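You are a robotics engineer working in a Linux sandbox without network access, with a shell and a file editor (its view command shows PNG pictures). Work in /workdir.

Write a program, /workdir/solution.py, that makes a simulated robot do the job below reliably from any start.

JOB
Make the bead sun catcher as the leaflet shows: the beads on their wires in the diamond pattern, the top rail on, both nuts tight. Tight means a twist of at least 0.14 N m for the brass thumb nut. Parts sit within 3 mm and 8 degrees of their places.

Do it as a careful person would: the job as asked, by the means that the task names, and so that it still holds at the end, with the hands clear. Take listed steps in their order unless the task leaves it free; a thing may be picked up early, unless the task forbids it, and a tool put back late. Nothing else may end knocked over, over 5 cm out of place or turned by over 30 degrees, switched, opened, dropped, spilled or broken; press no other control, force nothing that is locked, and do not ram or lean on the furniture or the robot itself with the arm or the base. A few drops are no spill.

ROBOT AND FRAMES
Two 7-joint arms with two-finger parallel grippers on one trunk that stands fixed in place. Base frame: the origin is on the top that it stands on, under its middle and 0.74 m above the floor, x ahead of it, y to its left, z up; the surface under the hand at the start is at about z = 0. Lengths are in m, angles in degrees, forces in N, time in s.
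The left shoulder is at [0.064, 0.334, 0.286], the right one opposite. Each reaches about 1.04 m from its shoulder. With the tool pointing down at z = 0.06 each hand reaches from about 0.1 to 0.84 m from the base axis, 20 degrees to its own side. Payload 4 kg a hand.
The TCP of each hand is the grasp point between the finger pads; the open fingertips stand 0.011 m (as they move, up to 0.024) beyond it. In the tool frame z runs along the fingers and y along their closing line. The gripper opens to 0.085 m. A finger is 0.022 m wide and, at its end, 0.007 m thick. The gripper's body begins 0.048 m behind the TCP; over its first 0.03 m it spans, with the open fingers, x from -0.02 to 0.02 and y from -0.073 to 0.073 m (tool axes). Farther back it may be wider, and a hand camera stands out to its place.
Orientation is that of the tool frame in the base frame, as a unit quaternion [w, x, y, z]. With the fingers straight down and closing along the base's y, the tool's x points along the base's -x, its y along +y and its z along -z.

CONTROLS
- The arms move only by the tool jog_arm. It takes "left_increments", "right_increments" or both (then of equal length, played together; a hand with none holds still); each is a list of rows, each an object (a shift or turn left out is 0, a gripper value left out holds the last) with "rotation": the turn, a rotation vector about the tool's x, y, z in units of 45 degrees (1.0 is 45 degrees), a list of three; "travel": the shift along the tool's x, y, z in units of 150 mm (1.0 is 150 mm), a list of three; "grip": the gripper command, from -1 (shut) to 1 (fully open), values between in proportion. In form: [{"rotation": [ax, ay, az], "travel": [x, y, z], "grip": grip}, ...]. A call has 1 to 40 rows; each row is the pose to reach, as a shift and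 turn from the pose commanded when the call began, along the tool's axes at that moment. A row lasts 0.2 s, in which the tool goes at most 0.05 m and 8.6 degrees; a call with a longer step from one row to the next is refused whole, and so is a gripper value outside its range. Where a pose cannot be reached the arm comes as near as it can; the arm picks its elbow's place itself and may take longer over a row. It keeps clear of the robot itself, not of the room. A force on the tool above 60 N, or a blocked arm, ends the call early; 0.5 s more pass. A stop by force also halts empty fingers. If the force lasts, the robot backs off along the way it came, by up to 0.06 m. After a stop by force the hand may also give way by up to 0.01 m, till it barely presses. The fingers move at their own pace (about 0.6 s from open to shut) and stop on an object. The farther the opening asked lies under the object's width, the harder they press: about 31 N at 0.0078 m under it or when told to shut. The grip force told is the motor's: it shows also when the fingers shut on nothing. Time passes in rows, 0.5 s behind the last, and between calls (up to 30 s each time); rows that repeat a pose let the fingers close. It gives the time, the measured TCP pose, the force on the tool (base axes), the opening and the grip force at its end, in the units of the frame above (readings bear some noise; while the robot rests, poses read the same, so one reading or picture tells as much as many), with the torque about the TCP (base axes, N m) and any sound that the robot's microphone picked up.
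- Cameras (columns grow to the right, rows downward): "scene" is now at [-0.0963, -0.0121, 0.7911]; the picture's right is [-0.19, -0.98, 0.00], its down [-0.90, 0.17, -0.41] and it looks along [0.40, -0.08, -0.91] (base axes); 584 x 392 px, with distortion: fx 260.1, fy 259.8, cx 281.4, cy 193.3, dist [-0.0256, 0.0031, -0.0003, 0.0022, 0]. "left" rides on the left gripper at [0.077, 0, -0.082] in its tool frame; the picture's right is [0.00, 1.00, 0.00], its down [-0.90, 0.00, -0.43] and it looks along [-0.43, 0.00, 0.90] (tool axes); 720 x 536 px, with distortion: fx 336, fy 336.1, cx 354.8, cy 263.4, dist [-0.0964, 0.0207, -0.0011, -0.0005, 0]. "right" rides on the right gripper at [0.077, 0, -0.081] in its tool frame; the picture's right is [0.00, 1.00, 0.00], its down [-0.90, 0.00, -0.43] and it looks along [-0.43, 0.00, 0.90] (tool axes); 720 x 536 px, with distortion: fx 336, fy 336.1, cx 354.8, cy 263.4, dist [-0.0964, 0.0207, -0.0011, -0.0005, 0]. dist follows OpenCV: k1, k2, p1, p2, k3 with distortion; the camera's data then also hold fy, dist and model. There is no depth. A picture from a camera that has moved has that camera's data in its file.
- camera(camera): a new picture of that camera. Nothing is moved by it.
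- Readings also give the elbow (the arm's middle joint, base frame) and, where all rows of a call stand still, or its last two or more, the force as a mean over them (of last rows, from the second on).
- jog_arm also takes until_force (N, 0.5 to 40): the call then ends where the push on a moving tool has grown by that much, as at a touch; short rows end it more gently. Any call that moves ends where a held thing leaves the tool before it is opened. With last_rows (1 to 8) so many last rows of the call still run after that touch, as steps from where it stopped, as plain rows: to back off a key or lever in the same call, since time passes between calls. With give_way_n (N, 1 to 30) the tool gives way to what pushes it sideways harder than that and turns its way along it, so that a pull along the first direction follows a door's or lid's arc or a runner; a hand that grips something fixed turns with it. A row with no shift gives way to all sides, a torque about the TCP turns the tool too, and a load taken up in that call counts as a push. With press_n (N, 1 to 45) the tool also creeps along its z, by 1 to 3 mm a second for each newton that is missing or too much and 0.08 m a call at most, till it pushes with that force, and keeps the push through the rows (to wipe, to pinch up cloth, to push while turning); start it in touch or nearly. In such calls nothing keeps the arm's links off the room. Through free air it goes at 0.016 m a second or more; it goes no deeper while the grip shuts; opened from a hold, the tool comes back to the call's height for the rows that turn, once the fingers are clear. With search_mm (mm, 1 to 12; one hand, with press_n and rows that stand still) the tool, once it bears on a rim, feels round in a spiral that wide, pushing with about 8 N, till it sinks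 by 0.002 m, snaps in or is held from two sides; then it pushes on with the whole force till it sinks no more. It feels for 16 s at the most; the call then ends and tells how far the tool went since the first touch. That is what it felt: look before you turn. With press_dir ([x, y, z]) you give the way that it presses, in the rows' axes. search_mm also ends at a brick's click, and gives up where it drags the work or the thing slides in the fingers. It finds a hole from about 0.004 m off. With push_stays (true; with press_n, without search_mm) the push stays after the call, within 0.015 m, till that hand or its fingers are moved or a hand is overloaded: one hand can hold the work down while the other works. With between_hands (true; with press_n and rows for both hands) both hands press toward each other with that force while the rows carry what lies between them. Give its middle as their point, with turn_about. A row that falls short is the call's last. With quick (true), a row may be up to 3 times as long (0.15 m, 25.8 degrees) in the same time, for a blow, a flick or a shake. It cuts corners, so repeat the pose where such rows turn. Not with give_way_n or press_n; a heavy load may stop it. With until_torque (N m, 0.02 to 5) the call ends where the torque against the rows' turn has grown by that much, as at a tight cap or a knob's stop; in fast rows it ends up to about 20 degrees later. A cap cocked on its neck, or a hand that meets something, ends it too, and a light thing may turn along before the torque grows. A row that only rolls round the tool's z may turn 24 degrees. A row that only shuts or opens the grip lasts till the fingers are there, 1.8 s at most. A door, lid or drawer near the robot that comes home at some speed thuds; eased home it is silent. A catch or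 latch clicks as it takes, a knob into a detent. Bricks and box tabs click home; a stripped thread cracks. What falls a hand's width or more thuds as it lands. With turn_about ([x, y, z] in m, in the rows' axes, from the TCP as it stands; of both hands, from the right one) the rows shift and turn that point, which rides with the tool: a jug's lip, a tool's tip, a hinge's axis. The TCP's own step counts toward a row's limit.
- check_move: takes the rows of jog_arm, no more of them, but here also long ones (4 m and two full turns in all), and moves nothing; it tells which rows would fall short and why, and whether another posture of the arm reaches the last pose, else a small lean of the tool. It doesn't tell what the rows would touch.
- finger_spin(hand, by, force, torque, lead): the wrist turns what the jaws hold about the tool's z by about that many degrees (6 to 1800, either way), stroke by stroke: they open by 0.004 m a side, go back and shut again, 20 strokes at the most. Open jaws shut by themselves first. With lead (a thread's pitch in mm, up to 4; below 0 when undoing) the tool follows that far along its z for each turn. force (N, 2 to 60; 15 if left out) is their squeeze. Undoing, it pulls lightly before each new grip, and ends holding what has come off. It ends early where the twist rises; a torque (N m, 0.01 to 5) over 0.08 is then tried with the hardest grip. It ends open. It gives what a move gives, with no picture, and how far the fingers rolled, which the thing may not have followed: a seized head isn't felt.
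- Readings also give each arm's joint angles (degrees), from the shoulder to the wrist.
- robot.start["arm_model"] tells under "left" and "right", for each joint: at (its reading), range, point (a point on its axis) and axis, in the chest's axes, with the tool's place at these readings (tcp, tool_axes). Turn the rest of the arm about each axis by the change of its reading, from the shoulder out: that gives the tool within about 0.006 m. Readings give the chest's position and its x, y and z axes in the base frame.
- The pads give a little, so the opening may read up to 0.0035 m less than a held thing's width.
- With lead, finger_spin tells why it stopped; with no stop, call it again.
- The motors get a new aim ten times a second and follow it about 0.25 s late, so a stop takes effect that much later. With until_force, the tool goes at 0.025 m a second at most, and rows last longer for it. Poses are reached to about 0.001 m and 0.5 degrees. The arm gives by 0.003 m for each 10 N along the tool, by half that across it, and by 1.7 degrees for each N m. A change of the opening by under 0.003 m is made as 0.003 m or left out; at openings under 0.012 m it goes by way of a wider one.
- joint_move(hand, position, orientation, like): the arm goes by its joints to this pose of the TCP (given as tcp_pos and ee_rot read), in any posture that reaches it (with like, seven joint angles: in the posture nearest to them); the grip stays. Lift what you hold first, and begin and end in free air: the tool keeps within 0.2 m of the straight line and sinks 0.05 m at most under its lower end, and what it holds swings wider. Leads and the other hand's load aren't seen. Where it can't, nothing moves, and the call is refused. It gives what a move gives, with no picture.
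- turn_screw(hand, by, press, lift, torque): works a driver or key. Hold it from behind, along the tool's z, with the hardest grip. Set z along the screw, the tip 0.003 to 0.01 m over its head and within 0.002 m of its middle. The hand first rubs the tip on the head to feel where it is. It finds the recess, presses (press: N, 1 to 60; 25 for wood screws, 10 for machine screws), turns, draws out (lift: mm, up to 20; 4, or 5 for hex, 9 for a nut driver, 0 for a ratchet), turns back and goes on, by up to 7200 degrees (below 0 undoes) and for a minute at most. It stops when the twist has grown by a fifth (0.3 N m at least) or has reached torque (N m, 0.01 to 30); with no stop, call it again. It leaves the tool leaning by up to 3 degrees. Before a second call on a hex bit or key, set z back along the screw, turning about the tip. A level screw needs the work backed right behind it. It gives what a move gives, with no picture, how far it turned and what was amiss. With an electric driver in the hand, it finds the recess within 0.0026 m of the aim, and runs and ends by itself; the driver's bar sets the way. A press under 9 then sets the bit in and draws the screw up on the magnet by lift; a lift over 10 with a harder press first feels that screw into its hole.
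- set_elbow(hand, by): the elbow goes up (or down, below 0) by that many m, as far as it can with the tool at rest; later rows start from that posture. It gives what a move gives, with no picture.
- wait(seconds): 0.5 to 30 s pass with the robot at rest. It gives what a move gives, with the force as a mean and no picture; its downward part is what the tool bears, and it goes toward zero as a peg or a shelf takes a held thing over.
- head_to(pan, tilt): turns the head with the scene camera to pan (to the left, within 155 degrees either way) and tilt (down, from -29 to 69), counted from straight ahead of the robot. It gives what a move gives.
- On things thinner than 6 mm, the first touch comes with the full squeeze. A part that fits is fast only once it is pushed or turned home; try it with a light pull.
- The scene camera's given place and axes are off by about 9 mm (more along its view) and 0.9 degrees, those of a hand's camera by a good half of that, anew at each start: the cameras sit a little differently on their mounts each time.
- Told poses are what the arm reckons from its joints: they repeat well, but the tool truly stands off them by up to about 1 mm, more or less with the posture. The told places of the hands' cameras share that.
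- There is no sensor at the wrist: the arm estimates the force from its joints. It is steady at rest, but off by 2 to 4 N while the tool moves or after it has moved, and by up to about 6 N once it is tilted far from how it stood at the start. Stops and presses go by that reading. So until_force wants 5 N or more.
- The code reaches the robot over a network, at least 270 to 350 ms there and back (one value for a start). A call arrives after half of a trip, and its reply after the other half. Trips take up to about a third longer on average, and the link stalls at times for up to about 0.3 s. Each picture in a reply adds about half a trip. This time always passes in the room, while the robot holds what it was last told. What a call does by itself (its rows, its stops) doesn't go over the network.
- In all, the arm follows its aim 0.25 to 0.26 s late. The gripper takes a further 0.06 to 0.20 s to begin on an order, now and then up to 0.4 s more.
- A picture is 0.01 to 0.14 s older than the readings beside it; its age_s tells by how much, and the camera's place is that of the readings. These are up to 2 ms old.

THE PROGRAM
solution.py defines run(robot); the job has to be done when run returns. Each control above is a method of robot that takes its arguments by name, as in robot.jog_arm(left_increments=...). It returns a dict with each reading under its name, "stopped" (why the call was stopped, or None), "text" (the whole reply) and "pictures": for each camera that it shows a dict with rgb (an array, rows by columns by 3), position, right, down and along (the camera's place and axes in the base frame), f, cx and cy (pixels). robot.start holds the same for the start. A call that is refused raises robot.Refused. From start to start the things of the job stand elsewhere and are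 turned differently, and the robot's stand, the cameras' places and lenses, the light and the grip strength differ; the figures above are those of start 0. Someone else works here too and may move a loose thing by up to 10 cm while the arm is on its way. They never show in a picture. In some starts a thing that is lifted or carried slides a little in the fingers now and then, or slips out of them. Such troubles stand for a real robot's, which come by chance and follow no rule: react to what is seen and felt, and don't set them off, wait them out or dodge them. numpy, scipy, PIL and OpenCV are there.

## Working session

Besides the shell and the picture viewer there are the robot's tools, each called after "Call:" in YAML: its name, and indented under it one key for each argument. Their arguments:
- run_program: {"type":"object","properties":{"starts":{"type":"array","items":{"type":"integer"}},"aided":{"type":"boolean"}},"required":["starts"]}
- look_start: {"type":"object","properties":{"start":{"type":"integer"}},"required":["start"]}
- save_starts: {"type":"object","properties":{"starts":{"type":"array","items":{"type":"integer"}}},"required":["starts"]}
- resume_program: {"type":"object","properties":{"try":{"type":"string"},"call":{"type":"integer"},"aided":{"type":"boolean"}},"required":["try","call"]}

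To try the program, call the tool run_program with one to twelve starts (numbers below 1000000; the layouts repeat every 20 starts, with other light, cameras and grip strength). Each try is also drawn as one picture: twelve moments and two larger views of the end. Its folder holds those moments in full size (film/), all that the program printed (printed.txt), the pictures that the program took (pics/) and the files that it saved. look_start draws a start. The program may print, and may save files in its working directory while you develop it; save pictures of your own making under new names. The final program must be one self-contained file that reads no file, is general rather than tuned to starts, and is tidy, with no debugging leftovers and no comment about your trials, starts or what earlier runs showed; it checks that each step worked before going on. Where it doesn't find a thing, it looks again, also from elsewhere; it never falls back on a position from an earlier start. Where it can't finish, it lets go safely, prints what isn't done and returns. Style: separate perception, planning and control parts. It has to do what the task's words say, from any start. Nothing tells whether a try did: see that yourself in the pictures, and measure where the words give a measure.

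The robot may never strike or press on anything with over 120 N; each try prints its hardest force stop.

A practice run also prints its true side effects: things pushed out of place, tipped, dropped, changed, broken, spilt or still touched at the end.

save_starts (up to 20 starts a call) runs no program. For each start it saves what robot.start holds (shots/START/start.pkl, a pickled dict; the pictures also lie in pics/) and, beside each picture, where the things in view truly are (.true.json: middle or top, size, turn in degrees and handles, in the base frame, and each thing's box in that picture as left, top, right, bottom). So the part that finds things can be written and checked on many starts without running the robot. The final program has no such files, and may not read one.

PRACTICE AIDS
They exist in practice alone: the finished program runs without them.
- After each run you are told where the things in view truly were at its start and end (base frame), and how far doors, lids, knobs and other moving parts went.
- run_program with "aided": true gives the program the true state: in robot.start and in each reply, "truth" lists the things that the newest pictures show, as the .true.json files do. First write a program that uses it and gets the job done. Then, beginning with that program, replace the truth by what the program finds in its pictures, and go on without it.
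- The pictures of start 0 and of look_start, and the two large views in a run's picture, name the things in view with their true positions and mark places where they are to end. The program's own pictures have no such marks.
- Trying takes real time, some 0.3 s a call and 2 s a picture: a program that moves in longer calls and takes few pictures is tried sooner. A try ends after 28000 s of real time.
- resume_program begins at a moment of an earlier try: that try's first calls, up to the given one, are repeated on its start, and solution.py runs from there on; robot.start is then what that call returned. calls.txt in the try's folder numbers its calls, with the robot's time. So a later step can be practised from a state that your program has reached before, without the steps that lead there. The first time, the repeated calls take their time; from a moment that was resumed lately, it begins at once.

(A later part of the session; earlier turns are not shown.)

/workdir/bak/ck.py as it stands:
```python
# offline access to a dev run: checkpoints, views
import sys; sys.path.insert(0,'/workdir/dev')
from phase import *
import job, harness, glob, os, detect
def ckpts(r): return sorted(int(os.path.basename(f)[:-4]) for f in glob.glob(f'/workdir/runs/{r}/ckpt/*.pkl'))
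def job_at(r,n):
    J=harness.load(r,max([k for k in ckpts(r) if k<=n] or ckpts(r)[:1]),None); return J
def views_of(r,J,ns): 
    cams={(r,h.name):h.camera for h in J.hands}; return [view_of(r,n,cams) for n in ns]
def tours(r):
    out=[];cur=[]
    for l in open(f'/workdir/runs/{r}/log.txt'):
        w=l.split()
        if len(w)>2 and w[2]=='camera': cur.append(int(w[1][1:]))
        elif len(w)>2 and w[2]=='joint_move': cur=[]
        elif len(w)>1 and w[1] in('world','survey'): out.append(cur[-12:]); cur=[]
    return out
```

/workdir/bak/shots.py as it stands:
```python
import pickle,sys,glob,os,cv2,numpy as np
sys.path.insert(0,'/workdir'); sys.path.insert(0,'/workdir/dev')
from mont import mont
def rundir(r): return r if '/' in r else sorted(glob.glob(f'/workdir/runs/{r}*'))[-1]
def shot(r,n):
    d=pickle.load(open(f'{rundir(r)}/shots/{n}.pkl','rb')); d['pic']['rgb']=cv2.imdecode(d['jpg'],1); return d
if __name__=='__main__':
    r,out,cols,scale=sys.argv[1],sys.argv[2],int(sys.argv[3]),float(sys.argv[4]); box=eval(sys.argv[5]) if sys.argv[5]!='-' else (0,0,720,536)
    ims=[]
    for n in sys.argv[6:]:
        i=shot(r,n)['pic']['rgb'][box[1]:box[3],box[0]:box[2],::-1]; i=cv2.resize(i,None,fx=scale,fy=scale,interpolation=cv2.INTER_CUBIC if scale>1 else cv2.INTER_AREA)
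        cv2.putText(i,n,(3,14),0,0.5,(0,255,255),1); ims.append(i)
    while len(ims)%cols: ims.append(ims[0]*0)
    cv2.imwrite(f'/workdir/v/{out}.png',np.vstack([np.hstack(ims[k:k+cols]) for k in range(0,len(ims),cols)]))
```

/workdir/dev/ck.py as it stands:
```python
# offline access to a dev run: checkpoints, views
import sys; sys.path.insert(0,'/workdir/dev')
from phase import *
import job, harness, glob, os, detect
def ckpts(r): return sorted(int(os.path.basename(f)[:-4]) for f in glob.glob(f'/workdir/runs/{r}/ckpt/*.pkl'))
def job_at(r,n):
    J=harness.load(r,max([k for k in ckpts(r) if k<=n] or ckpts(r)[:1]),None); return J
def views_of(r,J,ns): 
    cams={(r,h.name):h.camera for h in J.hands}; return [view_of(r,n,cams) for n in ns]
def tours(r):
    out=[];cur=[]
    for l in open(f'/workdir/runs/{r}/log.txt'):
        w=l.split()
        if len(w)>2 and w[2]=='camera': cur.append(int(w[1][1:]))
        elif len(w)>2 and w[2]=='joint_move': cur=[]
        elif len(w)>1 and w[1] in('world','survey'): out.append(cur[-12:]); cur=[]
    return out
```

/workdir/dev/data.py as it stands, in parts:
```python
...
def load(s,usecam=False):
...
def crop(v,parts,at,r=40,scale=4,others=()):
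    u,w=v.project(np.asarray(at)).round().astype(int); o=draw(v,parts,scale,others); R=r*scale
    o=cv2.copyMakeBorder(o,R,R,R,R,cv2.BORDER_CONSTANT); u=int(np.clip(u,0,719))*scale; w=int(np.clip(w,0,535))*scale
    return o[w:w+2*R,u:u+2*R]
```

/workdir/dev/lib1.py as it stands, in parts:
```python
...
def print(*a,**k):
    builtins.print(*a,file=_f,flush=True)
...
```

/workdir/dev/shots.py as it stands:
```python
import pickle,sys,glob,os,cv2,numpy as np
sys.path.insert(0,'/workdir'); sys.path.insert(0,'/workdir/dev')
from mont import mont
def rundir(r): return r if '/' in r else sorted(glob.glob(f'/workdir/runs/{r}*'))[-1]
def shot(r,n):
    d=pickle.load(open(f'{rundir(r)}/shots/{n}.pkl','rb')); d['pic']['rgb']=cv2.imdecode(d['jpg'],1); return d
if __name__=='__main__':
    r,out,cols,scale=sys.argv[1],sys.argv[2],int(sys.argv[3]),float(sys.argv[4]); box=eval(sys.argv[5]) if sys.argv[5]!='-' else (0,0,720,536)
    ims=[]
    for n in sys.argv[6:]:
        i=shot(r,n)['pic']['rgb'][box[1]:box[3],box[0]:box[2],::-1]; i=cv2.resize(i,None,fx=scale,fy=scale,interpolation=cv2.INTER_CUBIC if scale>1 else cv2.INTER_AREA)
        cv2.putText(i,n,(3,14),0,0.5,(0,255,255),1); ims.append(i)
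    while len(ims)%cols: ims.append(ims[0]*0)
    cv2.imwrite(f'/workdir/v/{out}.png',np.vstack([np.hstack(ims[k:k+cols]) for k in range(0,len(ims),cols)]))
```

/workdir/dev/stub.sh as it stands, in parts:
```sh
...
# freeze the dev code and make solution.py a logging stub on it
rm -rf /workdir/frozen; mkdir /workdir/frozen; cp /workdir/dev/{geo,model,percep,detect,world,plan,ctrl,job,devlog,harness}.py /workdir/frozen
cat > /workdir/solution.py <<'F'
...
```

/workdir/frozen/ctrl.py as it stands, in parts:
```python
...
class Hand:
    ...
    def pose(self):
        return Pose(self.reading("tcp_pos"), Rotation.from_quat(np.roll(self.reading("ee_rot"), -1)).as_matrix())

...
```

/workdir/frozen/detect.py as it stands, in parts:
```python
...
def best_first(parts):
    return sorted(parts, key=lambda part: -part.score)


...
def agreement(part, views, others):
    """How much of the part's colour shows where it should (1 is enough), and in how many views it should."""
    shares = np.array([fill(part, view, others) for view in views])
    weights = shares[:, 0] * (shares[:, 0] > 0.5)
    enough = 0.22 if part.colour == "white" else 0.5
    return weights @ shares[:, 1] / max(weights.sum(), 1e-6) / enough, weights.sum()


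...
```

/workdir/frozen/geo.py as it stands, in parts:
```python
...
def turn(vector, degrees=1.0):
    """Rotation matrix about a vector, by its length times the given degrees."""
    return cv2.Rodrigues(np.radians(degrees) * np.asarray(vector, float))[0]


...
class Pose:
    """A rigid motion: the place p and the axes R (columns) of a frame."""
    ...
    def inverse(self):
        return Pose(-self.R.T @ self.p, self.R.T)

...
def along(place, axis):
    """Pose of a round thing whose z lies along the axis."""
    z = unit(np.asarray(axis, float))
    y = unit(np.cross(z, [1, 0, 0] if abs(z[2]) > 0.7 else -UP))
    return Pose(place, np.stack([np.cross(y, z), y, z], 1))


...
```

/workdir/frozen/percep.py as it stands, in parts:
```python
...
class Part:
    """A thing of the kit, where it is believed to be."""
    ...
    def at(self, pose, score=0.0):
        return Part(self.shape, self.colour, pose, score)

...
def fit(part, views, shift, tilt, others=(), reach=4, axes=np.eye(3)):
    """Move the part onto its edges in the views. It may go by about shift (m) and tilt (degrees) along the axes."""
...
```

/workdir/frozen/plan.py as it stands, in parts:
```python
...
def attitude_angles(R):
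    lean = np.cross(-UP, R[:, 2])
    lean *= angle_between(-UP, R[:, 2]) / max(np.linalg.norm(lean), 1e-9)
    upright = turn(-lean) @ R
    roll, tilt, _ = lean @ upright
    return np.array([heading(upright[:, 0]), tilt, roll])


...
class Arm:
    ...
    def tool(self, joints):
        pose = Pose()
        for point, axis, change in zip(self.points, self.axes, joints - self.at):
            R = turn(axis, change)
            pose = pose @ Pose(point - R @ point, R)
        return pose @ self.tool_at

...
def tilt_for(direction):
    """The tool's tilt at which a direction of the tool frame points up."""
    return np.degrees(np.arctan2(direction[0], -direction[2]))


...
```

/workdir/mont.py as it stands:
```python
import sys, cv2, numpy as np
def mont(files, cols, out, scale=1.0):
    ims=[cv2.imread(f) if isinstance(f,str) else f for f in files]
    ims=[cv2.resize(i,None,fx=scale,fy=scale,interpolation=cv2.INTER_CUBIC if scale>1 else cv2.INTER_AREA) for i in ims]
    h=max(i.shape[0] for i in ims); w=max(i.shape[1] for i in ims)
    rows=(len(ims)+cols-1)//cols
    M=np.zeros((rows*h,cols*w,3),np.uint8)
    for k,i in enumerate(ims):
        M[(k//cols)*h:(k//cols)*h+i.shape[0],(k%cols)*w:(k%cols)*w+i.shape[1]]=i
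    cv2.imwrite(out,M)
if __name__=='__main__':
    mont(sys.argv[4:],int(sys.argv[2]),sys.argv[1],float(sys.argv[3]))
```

```bash
cd /workdir && for d in runs/01[5-7]_*; do echo "$(basename $d) grip $(grep -B1 -m1 "finger_spin" $d/log.txt >/dev/null; grep -E "jog_arm . 1 .*op 0.02(1|2)" $d/log.txt | tail -2 | sed -E 's/.*op ([0-9.]+) ([0-9]+).*/\2/' | tr '\n' ' ') :: $(grep finger_spin $d/log.txt | grep "force'" | sed -E "s/.*'torque': ([0-9.]+).*rolled: ([0-9]+).*strokes: ([0-9]+)(.*)/\1:\2\/\3\4/; s/ \| stopped.*/*/" | tr '\n' ' ')"; done; grep -n "" runs/017_start31/calls.txt | sed -n 318,328p
```

```text
015_start0 grip 31 31  :: 0.17:11/2* 0.22:2/2* 0.17:2/2* 0.22:1/2* 
015_start3 grip 41 41  :: 0.17:2/2* 0.22:1/2* 0.17:11/2* 0.22:2/2* 
015_start4 grip 44 44  :: 0.17:2/2* 0.22:1/2* 0.17:11/2* 0.22:1/2* 
015_start7 grip 23 23  :: 0.17:2/2* 0.22:120/2 0.17:42/2* 0.22:120/2 
016_start21 grip 29 29  :: 0.17:46/2* 0.22:1/2* 0.17:41/2* 0.22:44/2* 
016_start22 grip 38 38  :: 0.17:11/2* 0.22:2/2* 0.17:44/2* 0.22:1/2* 
016_start26 grip 43 43  :: 0.17:11/2* 0.22:1/2* 0.17:43/2* 0.22:1/2* 
016_start28 grip 32 32  :: 0.17:2/2* 0.22:13/2* 0.17:11/2* 0.22:2/2* 
017_start25 grip 37 38  :: 0.17:1/2* 0.22:2/2* 0.17:32/2* 0.22:2/2* 
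017_start29 grip 32 33  :: 0.17:2/2* 0.22:2/2* 0.17:11/2* 0.22:1/2* 
017_start30 grip 25 26  :: 0.17:2/2* 0.22:120/2 0.17:21/2* 0.22:64/2* 
017_start31 grip 23 22  :: 0.17:200/3 0.17:200/4 0.17:200/5 
017_start32 grip 28 29  :: 0.17:2/2* 0.22:2/2* 0.17:22/2* 0.22:2/2* 
017_start33 grip 39 40  :: 0.17:12/2* 0.22:1/2* 0.17:2/2* 0.22:2/2* 
017_start35 grip 22 22  :: 0.17:200/5 0.17:60/2* 0.22:120/2 0.17:200/5 0.17:18/2* 0.22:120/2 
017_start36 grip 44 43  :: 0.17:11/2* 0.22:2/2* 0.17:2/2* 0.22:0/2* 
318:318 734.8 s camera
319:319 736.6 s jog_arm
320:320 785.4 s finger_spin
321:321 785.8 s camera
322:322 787.6 s jog_arm
323:323 812.5 s finger_spin
324:324 856.6 s finger_spin
325:325 900.7 s finger_spin
326:326 902.2 s jog_arm
327:327 902.5 s camera
328:328 903.4 s check_move
```

```bash
cd /workdir && cat > solution.py <<'E'
import sys; sys.path.insert(0,'/workdir/frozen')
from job import *
def run(robot):
    def spin(by,tq):
        r=robot.finger_spin(hand='right',by=by,torque=tq,force=60)
        print(by,tq,round(r['clock']),np.round(r['right_tcp_pos'],4),r['text'].split('fingers rolled')[-1][:150].replace('\n',' | '))
    for tq in (0.14,0.15,0.16,0.165,0.17,0.175,0.18): spin(60,tq)
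E
```

```text
(no output)
```

Call:
resume_program:
  try: "017_start31"
  call: 322

```text
start 31: the program ran to its end; ended at 902 s after 7 calls; force stops 0; side effects: none; picture: runs/018_start31/film.png
truly, at the start (base frame, m): sun catcher base middle [0.35, 0.007, 0.068], turned -90.0 degrees; blue resin bead middle [0.165, -0.279, 0.011], turned 16.0 degrees; white resin bead middle [0.246, 0.232, 0.021], turned 173.0 degrees; red resin bead middle [0.332, -0.316, 0.011], turned 98.0 degrees; white resin bead middle [0.405, 0.235, 0.021], turned 67.0 degrees; blue resin bead middle [0.283, 0.092, 0.021], turned -98.0 degrees; white resin bead middle [0.156, -0.173, 0.011], turned -131.0 degrees; red resin bead middle [0.484, 0.181, 0.011], turned -178.0 degrees; yellow resin bead middle [0.339, -0.253, 0.021], turned 170.0 degrees; red resin bead middle [0.196, 0.09, 0.021], turned 42.0 degrees; white resin bead middle [0.458, -0.062, 0.021], turned -11.0 degrees; blue resin bead middle [0.287, 0.197, 0.021], turned -78.0 degrees; white resin bead middle [0.237, -0.16, 0.021], turned 160.0 degrees; red resin bead middle [0.339, 0.184, 0.021], turned -123.0 degrees; white resin bead middle [0.39, -0.349, 0.011], turned -118.0 degrees; blue resin bead middle [0.447, 0.308, 0.021], turned 74.0 degrees
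truly, at the end (base frame, m): sun catcher base middle [0.348, 0.005, 0.068], turned -91.0 degrees; blue resin bead middle [0.349, 0.062, 0.089], turned 109.0 degrees; white resin bead middle [0.349, 0.034, 0.089], turned -102.0 degrees; red resin bead middle [0.349, 0.033, 0.067], turned 98.0 degrees; white resin bead middle [0.347, -0.024, 0.045], turned 47.0 degrees; blue resin bead middle [0.348, -0.053, 0.089], turned -166.0 degrees; white resin bead middle [0.348, -0.025, 0.089], turned -146.0 degrees; red resin bead middle [0.348, 0.004, 0.089], turned -105.0 degrees; yellow resin bead middle [0.348, 0.004, 0.067], turned -177.0 degrees; red resin bead middle [0.348, -0.024, 0.067], turned -3.0 degrees; white resin bead middle [0.348, 0.034, 0.045], turned -17.0 degrees; blue resin bead middle [0.35, 0.063, 0.045], turned -101.0 degrees; white resin bead middle [0.349, 0.062, 0.067], turned 164.0 degrees; red resin bead middle [0.349, 0.006, 0.045], turned -110.0 degrees; white resin bead middle [0.348, -0.054, 0.067], turned -84.0 degrees; blue resin bead middle [0.347, -0.052, 0.045], turned 39.0 degrees
60 0.14 800 [ 0.3482 -0.0931  0.1419] : 2.0 | strokes: 2 | stopped: the twist at the wrist rose to the torque asked for
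60 0.15 814 [ 0.3479 -0.0937  0.1411] : 16.0 | strokes: 2 | stopped: the twist at the wrist rose to the torque asked for
60 0.16 832 [ 0.3478 -0.0932  0.1411] : 60.0 | strokes: 3
60 0.165 849 [ 0.3475 -0.0932  0.1409] : 60.0 | strokes: 2
60 0.17 869 [ 0.3474 -0.093   0.141 ] : 2.0 | strokes: 2 | stopped: the twist at the wrist rose to the torque asked for
60 0.175 885 [ 0.3477 -0.0931  0.1413] : 60.0 | strokes: 1
60 0.18 902 [ 0.3479 -0.0926  0.1413] : 60.0 | strokes: 1
```

```bash
cd /workdir; awk '$1>=595 && $1<=790' runs/017_start25/log.txt | sed -E 's/J \([^)]*\)//' | cut -c1-200 | head -75
```

```text
597   #308 jog_arm r 18  [0.4464 0.1106 0.0846]  F (0 -1 -2) op 0.0355 0  
597   #309 camera right rt 726
597 sharpen spacer [0.5038 0.1101 0.0235] spacer [0.5027 0.1121 0.0235] [0.8955 0.0069 0.4449] 0.6683 (1.1 1.0)
600   #310 jog_arm r 2  [0.4487 0.1116 0.0613]  F (0 1 0) op 0.0355 0  
603   #311 jog_arm r 2 {'until_force': 8} [0.4694 0.1116 0.0261]  F (-1 0 1) op 0.0355 0  
604   #312 jog_arm r 1  [0.4691 0.1118 0.0260]  F (1 0 0) op 0.0215 38  
606   #313 jog_arm r 5  [0.4363 0.1114 0.0830]  F (0 0 0) op 0.0215 38  
614   #315 jog_arm r 29  [0.3673 0.0200 0.2062]  F (0 2 -3) op 0.0215 38  
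616   #316 jog_arm r 6  [0.3581 0.0090 0.2043]  F (1 0 -1) op 0.0215 38  
616   #317 camera right rt 753
616 held None
616 slid 0.1464 0.1464 [-1.6 0.9751]
616 base [-0.5737 0.2723 -0.1570] -0.1528 0.7034 True
618   #318 jog_arm r 2  [0.3570 0.0090 0.1928]  F (-1 0 0) op 0.0215 37  
622   #319 jog_arm r 11 {'until_force': 6} [0.3584 0.0093 0.1402]  F (-1 1 1) op 0.0215 37 stopped in row 10 (right hand): the force on the tool changed by as much as was asked; the commanded pose now
622 lowered 0.0488 0.0411
624   #320 jog_arm r 1  [0.3584 0.0093 0.1400]  F (-1 1 0) op 0.0304 0  heard: thud
625   #321 jog_arm r 4  [0.3577 0.0094 0.2043]  F (0 -1 0) op 0.0304 0  
629   #323 jog_arm r 12  [0.4197 -0.2199 0.3007]  F (-1 1 -1) op 0.0304 0  
634   #324 joint_move r 0  [0.4200 -0.2199 0.2998]  F (1 0 -1) op 0.0304 0  
634   #325 camera right rt 781
634 slid 0.6466 0.6466 [2.1 0.6608]
634 base [0.3460 0.3143 -0.0412] -0.0633 0.7929 True
634 seat spacer 2 [0.0000 0.0000 0.0000] 0.0000 (0.0000 0.0000)
639   #327 jog_arm r 13  [0.3734 0.0099 0.1909]  F (0 0 -1) op 0.0503 0  
639   #328 camera right rt 789
639 slid 1.1 1.1 [0.5318 3.4]
639 base [-0.4362 -0.7883 0.0721] 0.0694 0.8011 True
639 seat spacer 2 [0.0507 0.0303 -0.0166] 0.0829 (0.6544 1.0)
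644   #330 jog_arm r 17  [0.3743 0.0081 0.1902]  F (0 1 -2) op 0.0503 0  
644   #331 camera right rt 796
644 slid 0.8738 0.8738 [2.4 1.2]
644 base [0.1318 0.2530 0.0758] 0.0255 0.7893 True
644 seat spacer 2 [-0.1497 0.0558 1.7] 0.0598 (0.1935 1.0)
644 NOT SEATED spacer 2
644 new spacer [0.4848 0.0275 0.0066] [-0.9863 0.1227 0.1106] 0.6063
644 MOVE spacer 2 right [0.4848 0.0275 0.0066] [172.9 -20.0 0.0000] [90.0 63.7 0.0000] False 7.6
652   #333 jog_arm r 24  [0.4683 0.0283 0.1906]  F (0 1 -2) op 0.0363 0  
654   #334 jog_arm r 6  [0.4717 0.0290 0.0916]  F (0 0 -1) op 0.0363 0  
654   #335 camera right rt 812
654 sharpen spacer [0.4848 0.0275 0.0066] spacer [0.4899 0.0250 0.0066] [-0.9940 0.1090 -0.0031] 0.1928 (1.8 1.0)
654 new spacer [0.4844 0.0263 0.0179] [-0.9703 0.1056 0.2177] 0.4836
654 MOVE spacer 2 right [0.4844 0.0263 0.0179] [173.8 -20.0 -0.0000] [103.7 57.4 -0.0000] True 3.6
658   #337 jog_arm r 8  [0.4493 0.0299 0.1050]  F (1 0 -2) op 0.0363 0  
658   #338 camera right rt 819
658 sharpen spacer [0.4844 0.0263 0.0179] spacer [0.4845 0.0261 0.0178] [-0.9699 0.1044 0.2202] 0.4897 (1.7 1.0)
660   #339 jog_arm r 2  [0.4542 0.0287 0.0768]  F (0 0 0) op 0.0363 0  
663   #340 jog_arm r 2 {'until_force': 8} [0.4607 0.0291 0.0383]  F (1 0 1) op 0.0363 0  
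664   #341 jog_arm r 1  [0.4608 0.0291 0.0385]  F (1 0 1) op 0.0215 38  
666   #342 jog_arm r 5  [0.4498 0.0300 0.1023]  F (1 2 -2) op 0.0215 38  
672   #344 jog_arm r 21  [0.3779 -0.0060 0.2025]  F (2 0 2) op 0.0215 38  
672   #345 camera right rt 841
672 held ([0.1861 -0.0347 0.7921] 2.3 0.6297)
672 slid 0.3005 0.1290 [-3.0 69.8]
672 base [-0.5677 -0.5937 -0.1360] -0.1537 0.3801 False
674   #346 jog_arm r 3  [0.3778 -0.0056 0.2404]  F (2 -1 2) op 0.0215 38  
676   #347 jog_arm r 9  [0.3398 -0.0893 0.2696]  F (-1 1 -1) op 0.0215 38  
676   #348 camera right rt 850
676 slid 1.0 1.0 [-0.2247 1.4]
676 base [-0.0647 -0.0382 0.3100] 0.0164 0.8053 True
676 REPLAN [148.6 55.1 0.0000] True
682   #350 jog_arm r 16  [0.3866 0.0009 0.2029]  F (-1 0 3) op 0.0215 38  
682   #351 camera right rt 860
682 held ([-0.0292 0.0115 0.0552] 0.0135 0.5948)
682 base [-0.5794 -0.4999 0.0763] 0.1203 0.6972 True
684   #352 jog_arm r 2  [0.3861 0.0000 0.1924]  F (1 1 3) op 0.0215 38  
689   #353 jog_arm r 10 {'until_force': 6} [0.3863 0.0012 0.1170]  F (1 1 3) op 0.0215 38  
689 lowered 0.0716 0.0005
690   #354 jog_arm r 1  [0.3863 0.0011 0.1171]  F (1 1 3) op 0.0304 0  
692   #355 jog_arm r 5  [0.3861 0.0008 0.2039]  F (1 1 3) op 0.0304 0  
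694   #357 jog_arm r 7  [0.4509 -0.0382 0.1866]  F (1 1 3) op 0.0304 0  
694   #358 camera right rt 877
694 slid 0.3562 0.3562 [4.2 7.6]
694 base [0.1104 0.2671 0.2684] 0.1089 0.7328 True
694 seat spacer 2 [0.5092 0.0810 0.7328] 0.5502 (1.6 1.0)
```

```bash
cd /workdir && python dev/shots.py 017_start25 s25 3 0.62 - 309 317 328 335 345 351
```

```text
(no output)
```

View /workdir/v/s25.png

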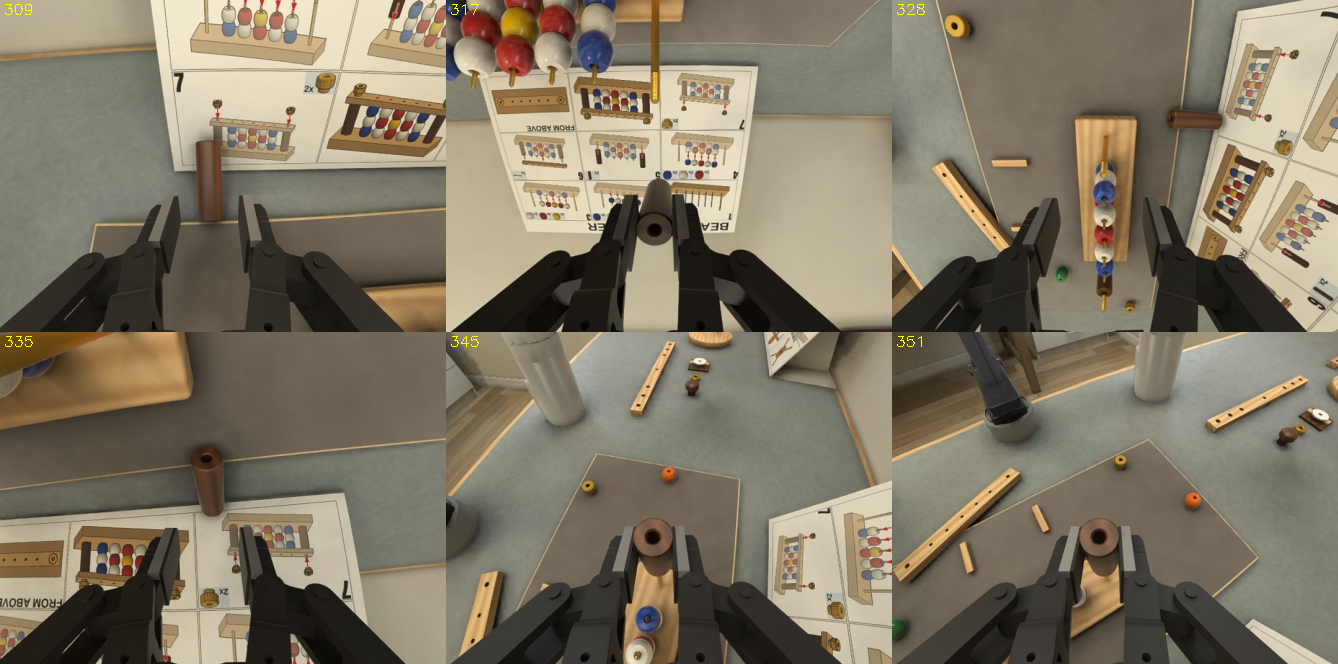

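```bash
cd /workdir && grep -B3 "^597   #308" runs/017_start25/log.txt | grep MOVE; cat > /tmp/h.py <<'E'
import sys; sys.path.insert(0,'/workdir/dev')
from ck import *
from data import *
r='017_start25'; J=job_at(r,317); v0,v=views_of(r,J,[309,317])
sp=Part(SPACER,'brown',along([0.5027,0.1121,0.0235],[0.8955,0.0069,0.4449]))
grasp=Pose([0.4691,0.1118,0.0260],v0.tool.R); held=grasp.inverse()@sp.pose
print(attitude_angles(v0.tool.R),attitude_angles(v.tool.R),held.p,held.axis)
part=sp.at(v.tool@held)
options = dict(shift=(0.004, 0.001, 0.004), tilt=(1, 6, 1), axes=v.tool.R)
pinch=v.tool([0,0,0.017]); R=[]
for ang in range(-90,91,10):
    T=turn(v.tool.R[:,1],ang); g=part.at(Pose(pinch+T@(part.pose.p-pinch),T@part.pose.R))
    f=fit(fit(g,[v],reach=14,**options),[v],**options); h=v.tool.inverse()@f.pose; R.append(f); print(ang,round(f.score,2),h.p*1000,round(tilt_for(h.axis),1),np.round(agreement(f,[v],[]),2))
v.rgb=cv2.imdecode(pickle.load(open(f'runs/{r}/shots/317.pkl','rb'))['jpg'],1)
b=best_first(R)[0]
cv2.imwrite('v/h.png',np.hstack([crop(v,[part],pinch,90,3),crop(v,[b],pinch,90,3)]))
E
python /tmp/h.py
```

```text
591 MOVE spacer 2 right [0.5038 0.1101 0.0235] [-0.9176 53.0 0.0000] [163.8 -61.1 -0.0000] True 5.0Traceback (most recent call last):
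  File "/tmp/h.py", line 7, in <module>
    print(attitude_angles(v0.tool.R),attitude_angles(v.tool.R),held.p,held.axis)
          ^^^^^^^^^^^^^^^
NameError: name 'attitude_angles' is not defined
```

View /workdir/v/h.png

```text
The path /workdir/v/h.png does not exist. Please provide a valid path.
```

```bash
cd /workdir && sed -i 's/^from data import \*/from data import *\nfrom job import */' /tmp/h.py && python /tmp/h.py
```

```text
[-1.2817 53.1289  0.1188] [178.8281 -56.6192   0.257 ] [ 0.0182 -0.001   0.0284] [ 0.893  -0.0269  0.4492]
-90 0.59 [-14.0402   0.3367  42.787 ] -166.0 [0.01 1.  ]
-80 0.59 [-14.2551   0.3055  43.0591] -166.1 [0.01 1.  ]
-70 0.37 [-6.7478 -0.2443 39.1616] -171.8 [0.02 1.  ]
-60 0.29 [ 0.0536 -0.0609 34.8897] -176.1 [0. 1.]
-50 0.19 [ 6.1764 -0.4625 34.7412] 166.6 [0.01 1.  ]
-40 0.19 [ 6.4247 -0.4822 34.5375] 166.6 [0.01 1.  ]
-30 0.15 [11.5115  0.4474 37.3952] 149.9 [0.01 1.  ]
-20 0.13 [ 9.8313  0.5084 35.7553] 141.6 [0.02 1.  ]
-10 0.12 [19.2892  0.0898 29.4353] 125.6 [0.01 1.  ]
0 0.12 [19.1922 -0.2531 29.7821] 117.0 [0.03 1.  ]
10 0.1 [22.1946 -1.0928 24.7703] 102.5 [0.02 1.  ]
20 0.12 [21.368  -0.8829 23.9597] 96.8 [0.02 1.  ]
30 0.16 [21.975  -1.395  17.5413] 82.5 [0.02 1.  ]
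40 0.17 [23.7093 -0.5659 12.27  ] 75.9 [0.06 1.  ]
50 0.15 [18.2664 -1.0674 13.6257] 69.2 [0.03 1.  ]
60 0.14 [20.1797 -1.8243  4.1012] 58.1 [0.01 1.  ]
70 0.11 [17.0245 -0.8984  0.857 ] 49.7 [0.05 1.  ]
80 0.11 [15.8023 -0.6237  0.0656] 37.8 [0.06 1.  ]
90 0.07 [10.9078 -0.1163 -0.1407] 27.5 [0.01 1.  ]
```

View /workdir/v/h.png

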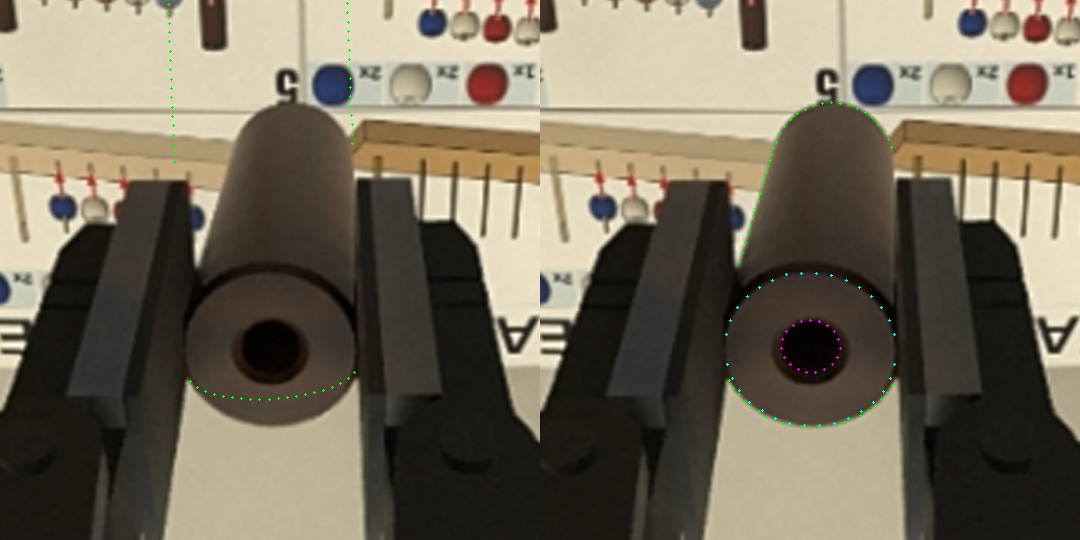

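```bash
cd /workdir && grep -h " held (" runs/01[5-7]_*/log.txt | sed -E 's/.* ([0-9.]+)\)$/\1/' | sort -n | awk '{a[NR]=$1} END{print NR; for(i=1;i<=12;i++) printf "%s ",a[i]; print ""}'; grep -H " held (" runs/01[5-7]_*/log.txt | sed -E 's/runs.//; s/.log.txt:/ /; s/[][()]//g' | awk '{d=sqrt($4*$4+$6*$6); if(d>3||$7>8||$8<0.45) print}' | head -40; awk '$1>=385 && $1<=419' runs/017_start35/log.txt | cut -c1-420 | awk '!/check/ || c++<6'; awk '$1>=560' runs/017_start35/log.txt | grep -vE "check|EASE|out of reach" | cut -c1-170 | head -60
```

```text
355
0.3319 0.3442 0.3608 0.3649 0.3660 0.3921 0.3961 0.4014 0.4026 0.4176 0.4216 0.4265 
015_start0 141 held -0.1295 0.3394 0.0272 0.4464 0.4430
015_start0 254 held 0.0858 0.3481 0.6329 0.4904 0.4355
015_start3 1130 held 1.6 0.2350 -2.8 3.8 0.6191
015_start7 921 held 1.8 0.0017 -2.5 2.9 0.6021
016_start22 152 held -2.2 0.0524 3.1 0.8746 0.6301
016_start22 241 held 0.9288 0.0254 -0.4025 1.3 0.4014
016_start22 697 held -2.8 -0.1163 3.8 1.4 0.6665
016_start22 839 held -2.1 -0.0242 2.3 0.6612 0.4216
016_start26 171 held -0.2287 -0.0044 -0.4550 0.2065 0.3319
016_start26 397 held -0.1597 0.1434 0.1345 0.2657 0.3660
016_start26 592 held -2.9 -0.0839 4.7 3.7 0.5238
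016_start26 599 held 1.9 0.0003 2.6 0.5071 0.5436
016_start28 119 held 0.3274 0.3237 -0.1544 1.1 0.4176
016_start28 176 held 0.7379 0.2481 -1.1 0.2991 0.3608
016_start28 234 held 0.6668 0.3296 -1.1 0.5604 0.3961
017_start25 358 held -3.8 0.2073 0.4231 1.9 0.7892
017_start25 387 held 0.9985 0.3381 -1.2 0.8014 0.3921
017_start25 519 held 2.3 0.0537 -3.9 0.2022 0.6358
017_start25 719 held -0.3479 0.2720 4.0 0.0723 0.7896
017_start30 172 held 0.5091 0.2246 -0.7080 0.7334 0.3649
017_start30 231 held 0.1816 0.0392 -0.1481 0.3759 0.4026
017_start30 374 held -2.9 0.1333 0.9017 1.7 0.6549
017_start31 1104 held -0.7830 -0.1920 -5.1 4.2 0.5287
017_start31 1146 held -2.3 -0.0693 -4.3 7.3 0.5039
017_start31 1294 held 1.0 0.1758 -6.5 0.3907 0.5065
017_start31 1402 held -0.6686 -0.0350 -5.1 0.2180 0.6038
017_start31 1548 held -0.0449 -0.0020 -5.3 0.2780 0.5185
017_start32 562 held -1.8 0.2452 3.4 3.7 0.6794
017_start33 244 held 0.4275 0.2588 -0.8302 0.8296 0.4265
017_start35 354 held 0.4015 0.1273 -0.7966 0.0823 0.4413
017_start35 1420 held -3.0 0.1192 4.8 6.0 0.4929
017_start36 245 held 0.6926 -0.1006 -1.1 0.6960 0.4432
017_start36 357 held 0.8609 -0.1645 -1.1 0.2338 0.3442
385   #198 jog_arm l 2  [0.3507 0.0454 0.1457] J (22 36 -37 97 24 65 -8) F (0 -1 0) op 0.0230 22  
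389   #199 jog_arm l 8 {'until_force': 6} [0.3509 0.0454 0.1075] J (23 39 -35 99 26 59 -10) F (0 -1 1) op 0.0238 21  
389 lowered 0.0342 -0.0002
390   #200 jog_arm l 1  [0.3509 0.0453 0.1071] J (23 39 -35 99 26 59 -10) F (0 -1 2) op 0.0324 0  
392   #201 jog_arm l 3  [0.3516 0.0452 0.1561] J (21 35 -37 96 23 66 -7) F (-1 0 0) op 0.0320 0  
392   #202 camera left rt 499
392 slid 0.8770 0.8770 [1.3 -2.5]
392 base [-0.3726 0.0874 -0.0258] 0.0138 0.6741 True
392 seat blue bead of row 3, wire 1 [0.0683 0.1229 -1.8] 0.5713 (1.9 1.0)
392 MOVE white bead of row 3, wire 2 left [0.1654 -0.2175 0.0110] [-100.0 0.0000 0.0000] [-75.0 0.0000 0.0000] True 1.1
397   #204 jog_arm l 14  [0.1648 -0.2172 0.0936] J (57 52 -42 78 36 62 -5) F (0 0 2) op 0.0378 0  
397   #205 camera left rt 504
397 sharpen white bead [0.1654 -0.2175 0.0110] white bead [0.1658 -0.2163 0.0111] [0.0001 0.0002 1.0000] 0.6092 (4.4 1.0)
400   #206 jog_arm l 3  [0.1660 -0.2165 0.0682] J (57 55 -42 79 40 60 2) F (0 -1 2) op 0.0378 0  
402   #207 jog_arm l 2 {'until_force': 8} [0.1660 -0.2160 0.0277] J (57 58 -41 81 43 56 0) F (0 0 0) op 0.0378 0  
404   #208 jog_arm l 1  [0.1664 -0.2160 0.0281] J (57 58 -41 80 42 56 0) F (0 -1 0) op 0.0238 22  
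406   #209 jog_arm l 5  [0.1662 -0.2164 0.0933] J (56 53 -44 78 38 63 3) F (-1 0 1) op 0.0238 21  
406   #210 check left hand would fall short: row 3, 4, 5 (row 3: the arm would meet the other arm; short by 0.017 m and 0.0 degrees; another posture of the arm reaches the last pose)
406   #211 check left hand would fall short: row 3, 4 (row 3: the arm would meet the other arm; short by 0.017 m and 0.0 degrees; another posture of the arm reaches the last pose)
406   #212 check left hand would fall short: row 2, 3, 4, 5 (row 2: the arm would meet the other arm; short by 0.018 m and 0.0 degrees; another posture of the arm reaches the last pose)
406   #213 check left hand would fall short: row 2 (row 2: the arm would meet the other arm; short by 0.018 m and 0.0 degrees; another posture of the arm reaches the last pose)
406   #214 check left hand would fall short: row 3, 4, 5, 6 (row 3: the arm would meet the other arm; short by 0.039 m and 0.0 degrees; another posture of the arm reaches the last pose)
406   #215 check left hand would fall short: row 3, 4, 5 (row 3: the arm would meet the other arm; short by 0.039 m and 0.0 degrees; another posture of the arm reaches the last pose)
412   #222 jog_arm l 3  [0.1658 -0.2162 0.1333] J (56 50 -45 76 36 68 5) F (-1 0 1) op 0.0238 21  
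412 EASE True
413   #223 jog_arm l 1  [0.1651 -0.2160 0.1536] J (55 49 -47 74 36 71 5) F (0 -1 0) op 0.0238 22  
418   #234 jog_arm l 3  [0.1658 -0.2154 0.1785] J (55 48 -47 72 35 74 6) F (-1 0 -1) op 0.0238 22  left hand out of reach, approached as far as the arm can: row 2 (row 2: the arm would meet the other arm; short by 0.015 m and 0.0 degrees)
418 EASE True
419   #235 jog_arm l 1  [0.1657 -0.2154 0.1781] J (55 48 -47 72 35 74 6) F (-1 0 -1) op 0.0238 22  left hand out of reach, approached as far as the arm can: row 1 (row 1: the arm would meet the other arm; short by 0.02 m and 0.0 degrees)
564 PUT BACK [0.1657 -0.2154 0.1781]
590   #562 jog_arm l 6 {'until_force': 6} [0.1658 -0.2163 0.0278] J (57 58 -41 80 42 56 0) F (1 0 2) op 0.0238 22 stopped in row 5 (left hand): the force on the tool chan
592   #563 jog_arm l 1  [0.1658 -0.2164 0.0277] J (57 58 -41 80 42 56 0) F (1 0 1) op 0.0378 0  
594   #564 jog_arm l 4  [0.1659 -0.2161 0.0932] J (56 53 -44 78 38 63 3) F (0 1 1) op 0.0378 0  
600   #577 jog_arm l 3  [0.1659 -0.2163 0.1328] J (56 50 -45 76 36 68 5) F (0 0 2) op 0.0378 0  
601   #578 jog_arm l 1  [0.1660 -0.2163 0.1531] J (56 49 -46 74 35 70 6) F (1 0 1) op 0.0378 0  
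674   #721 camera left rt 974
674 new white bead [0.1659 -0.2159 0.0110] [-0.0000 0.0000 1.0000] 0.6578
674 MOVE white bead of row 3, wire 2 left [0.1659 -0.2159 0.0110] [-130.0 10.0 0.0000] [-90.0 10.0 0.0000] True 1.2
695 MOVE white bead of row 3, wire 2 left [0.2112 0.3874 0.0210] [10.0 -20.0 0.0000] [-75.0 -20.0 -0.0000] True 1.3
716 MOVE white bead of row 3, wire 2 left [0.1659 -0.2159 0.0110] [-150.0 10.0 -0.0000] [-90.0 10.0 -0.0000] True 1.4
738 MOVE white bead of row 3, wire 2 left [0.2112 0.3874 0.0210] [30.0 -20.0 0.0000] [-75.0 -20.0 -0.0000] True 1.4
759 MOVE white bead of row 3, wire 2 left [0.1659 -0.2159 0.0110] [-170.0 -10.0 -0.0000] [-90.0 -10.0 0.0000] True 1.4
780 MOVE white bead of row 3, wire 2 left [0.2112 0.3874 0.0210] [-10.0 -20.0 -0.0000] [-75.0 -20.0 -0.0000] True 1.4
802 MOVE white bead of row 3, wire 2 left [0.1659 -0.2159 0.0110] [50.0 -10.0 0.0000] [90.0 -10.0 -0.0000] True 1.5
824 MOVE white bead of row 3, wire 2 left [0.1659 -0.2159 0.0110] [-170.0 10.0 0.0000] [-90.0 10.0 -0.0000] True 1.5
846 MOVE white bead of row 3, wire 2 left [0.1659 -0.2159 0.0110] [30.0 -10.0 -0.0000] [90.0 -10.0 -0.0000] True 1.5
867 MOVE white bead of row 3, wire 2 left [0.1659 -0.2159 0.0110] [170.0 -10.0 0.0000] [-90.0 -10.0 0.0000] True 1.5
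889 MOVE white bead of row 3, wire 2 left [0.1659 -0.2159 0.0110] [10.0 -10.0 -0.0000] [90.0 -10.0 0.0000] True 1.5
910 MOVE white bead of row 3, wire 2 left [0.1659 -0.2159 0.0110] [-10.0 -10.0 0.0000] [90.0 -10.0 0.0000] True 1.6
932 MOVE white bead of row 3, wire 2 left [0.2112 0.3874 0.0210] [-160.0 20.0 -0.0000] [-105.0 20.0 0.0000] True 1.6
953 MOVE white bead of row 3, wire 2 left [0.2112 0.3874 0.0210] [-30.0 -30.0 0.0000] [-75.0 -30.0 0.0000] True 1.5
975 MOVE white bead of row 3, wire 2 left [0.2112 0.3874 0.0210] [50.0 -20.0 0.0000] [-75.0 -20.0 -0.0000] True 1.6
996 MOVE white bead of row 3, wire 2 left [0.2112 0.3874 0.0210] [-140.0 20.0 -0.0000] [-105.0 20.0 0.0000] True 1.6
1017 MOVE white bead of row 3, wire 2 left [0.1659 -0.2159 0.0110] [170.0 10.0 -0.0000] [-90.0 10.0 -0.0000] True 1.7
1038 MOVE white bead of row 3, wire 2 left [0.1659 -0.2159 0.0110] [20.0 10.0 -0.0000] [60.0 10.0 0.0000] True 1.7
1059 MOVE white bead of row 3, wire 2 left [0.1659 -0.2159 0.0110] [0.0000 10.0 0.0000] [60.0 10.0 0.0000] True 1.7
1080 MOVE white bead of row 3, wire 2 left [0.2112 0.3874 0.0210] [70.0 -30.0 0.0000] [-75.0 -30.0 0.0000] True 1.7
1102 MOVE white bead of row 3, wire 2 left [0.2112 0.3874 0.0210] [180.0 20.0 -0.0000] [-105.0 20.0 0.0000] True 1.8
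1124 MOVE white bead of row 3, wire 2 left [0.2112 0.3874 0.0210] [-110.0 30.0 -0.0000] [-105.0 30.0 0.0000] True 1.8
1144 MOVE white bead of row 3, wire 2 right [0.1659 -0.2159 0.0110] [50.0 -20.0 0.0000] [75.0 -20.0 0.0000] True 1.8
1171   #1650 jog_arm r 3  [0.3394 -0.4597 0.3010] J (-85 5 -64 105 5 72 64) F (-2 0 -1) op 0.0850 0  
1172   #1651 jog_arm r 1  [0.3390 -0.4600 0.3215] J (-86 3 -64 102 3 75 66) F (-2 3 -4) op 0.0850 0  
1180   #1658 jog_arm r 17  [0.4200 -0.2200 0.3000] J (-125 -15 -126 95 -13 75 90) F (-2 2 -2) op 0.0850 0  
1180 Refused joint_move it found no way there; nothing moved
1180 Refused joint_move it found no way there; nothing moved
1180 MOVE white bead of row 3, wire 2 right [0.1659 -0.2159 0.0110] [30.0 -20.0 0.0000] [75.0 -20.0 0.0000] True 1.6
1190   #1669 jog_arm r 5  [0.4199 -0.2200 0.3000] J (-124 -15 -126 95 -13 75 90) F (-3 2 -2) op 0.0850 0  
1196   #1670 joint_move r 0  [0.4202 -0.2201 0.2997] J (4 27 -24 78 11 96 1) F (-2 1 0) op 0.0850 0  
1196 MOVE white bead of row 3, wire 2 right [0.1659 -0.2159 0.0110] [70.0 -20.0 -0.0000] [75.0 -20.0 0.0000] True 1.3
1204   #1674 jog_arm l 21  [0.3398 0.4605 0.2597] J (-77 58 -116 110 50 99 0) F (1 0 2) op 0.0378 0  
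1209   #1676 jog_arm r 15  [0.1725 -0.1994 0.0921] J (29 26 -35 135 24 45 -15) F (-3 1 0) op 0.0382 0  
1209   #1677 camera right rt 1849
1209 sharpen white bead [0.1659 -0.2159 0.0110] white bead [0.1657 -0.2176 0.0112] [0.0001 -0.0001 1.0000] 0.6279 (3.3 1.0)
1211   #1678 jog_arm r 2  [0.1704 -0.2041 0.0693] J (32 30 -31 137 28 40 -19) F (-1 1 0) op 0.0382 0  
1214   #1679 jog_arm r 2 {'until_force': 8} [0.1689 -0.2117 0.0291] J (38 37 -23 140 36 30 -26) F (0 1 0) op 0.0382 0  
1215   #1680 jog_arm r 1  [0.1690 -0.2117 0.0293] J (38 37 -23 140 36 30 -26) F (0 1 0) op 0.0238 22  
1217   #1681 jog_arm r 5  [0.1709 -0.2013 0.0935] J (29 26 -36 135 24 45 -15) F (-3 1 -2) op 0.0238 22  
1221   #1683 jog_arm r 14  [0.3497 0.0854 0.1589] J (43 52 -33 62 27 91 0) F (-2 0 -1) op 0.0238 22  
1221   #1684 camera right rt 1860
1221 held ([0.9038 0.0908 -1.6] 0.3146 0.6066)
1221 slid 0.6904 0.6904 [0.3000 0.6381]
1221 base [1.0 -1.2 0.3976] 0.1489 0.6778 True
1223   #1685 jog_arm r 2  [0.3513 0.0813 0.1456] J (43 53 -33 64 27 89 0) F (-3 2 0) op 0.0238 22  
1226   #1686 jog_arm r 8 {'until_force': 6} [0.3514 0.0816 0.1078] J (43 55 -31 66 28 85 -1) F (-1 2 0) op 0.0238 22  
1226 lowered 0.0341 -0.0001
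1228   #1687 jog_arm r 1  [0.3514 0.0815 0.1082] J (43 55 -31 66 28 85 -1) F (-2 2 0) op 0.0324 0  
1229   #1688 jog_arm r 3  [0.3515 0.0812 0.1578] J (43 52 -33 63 28 91 0) F (-2 0 -1) op 0.0324 0  
1229   #1689 camera right rt 1870
1229 slid 0.6722 0.6722 [0.2258 -3.3]
```

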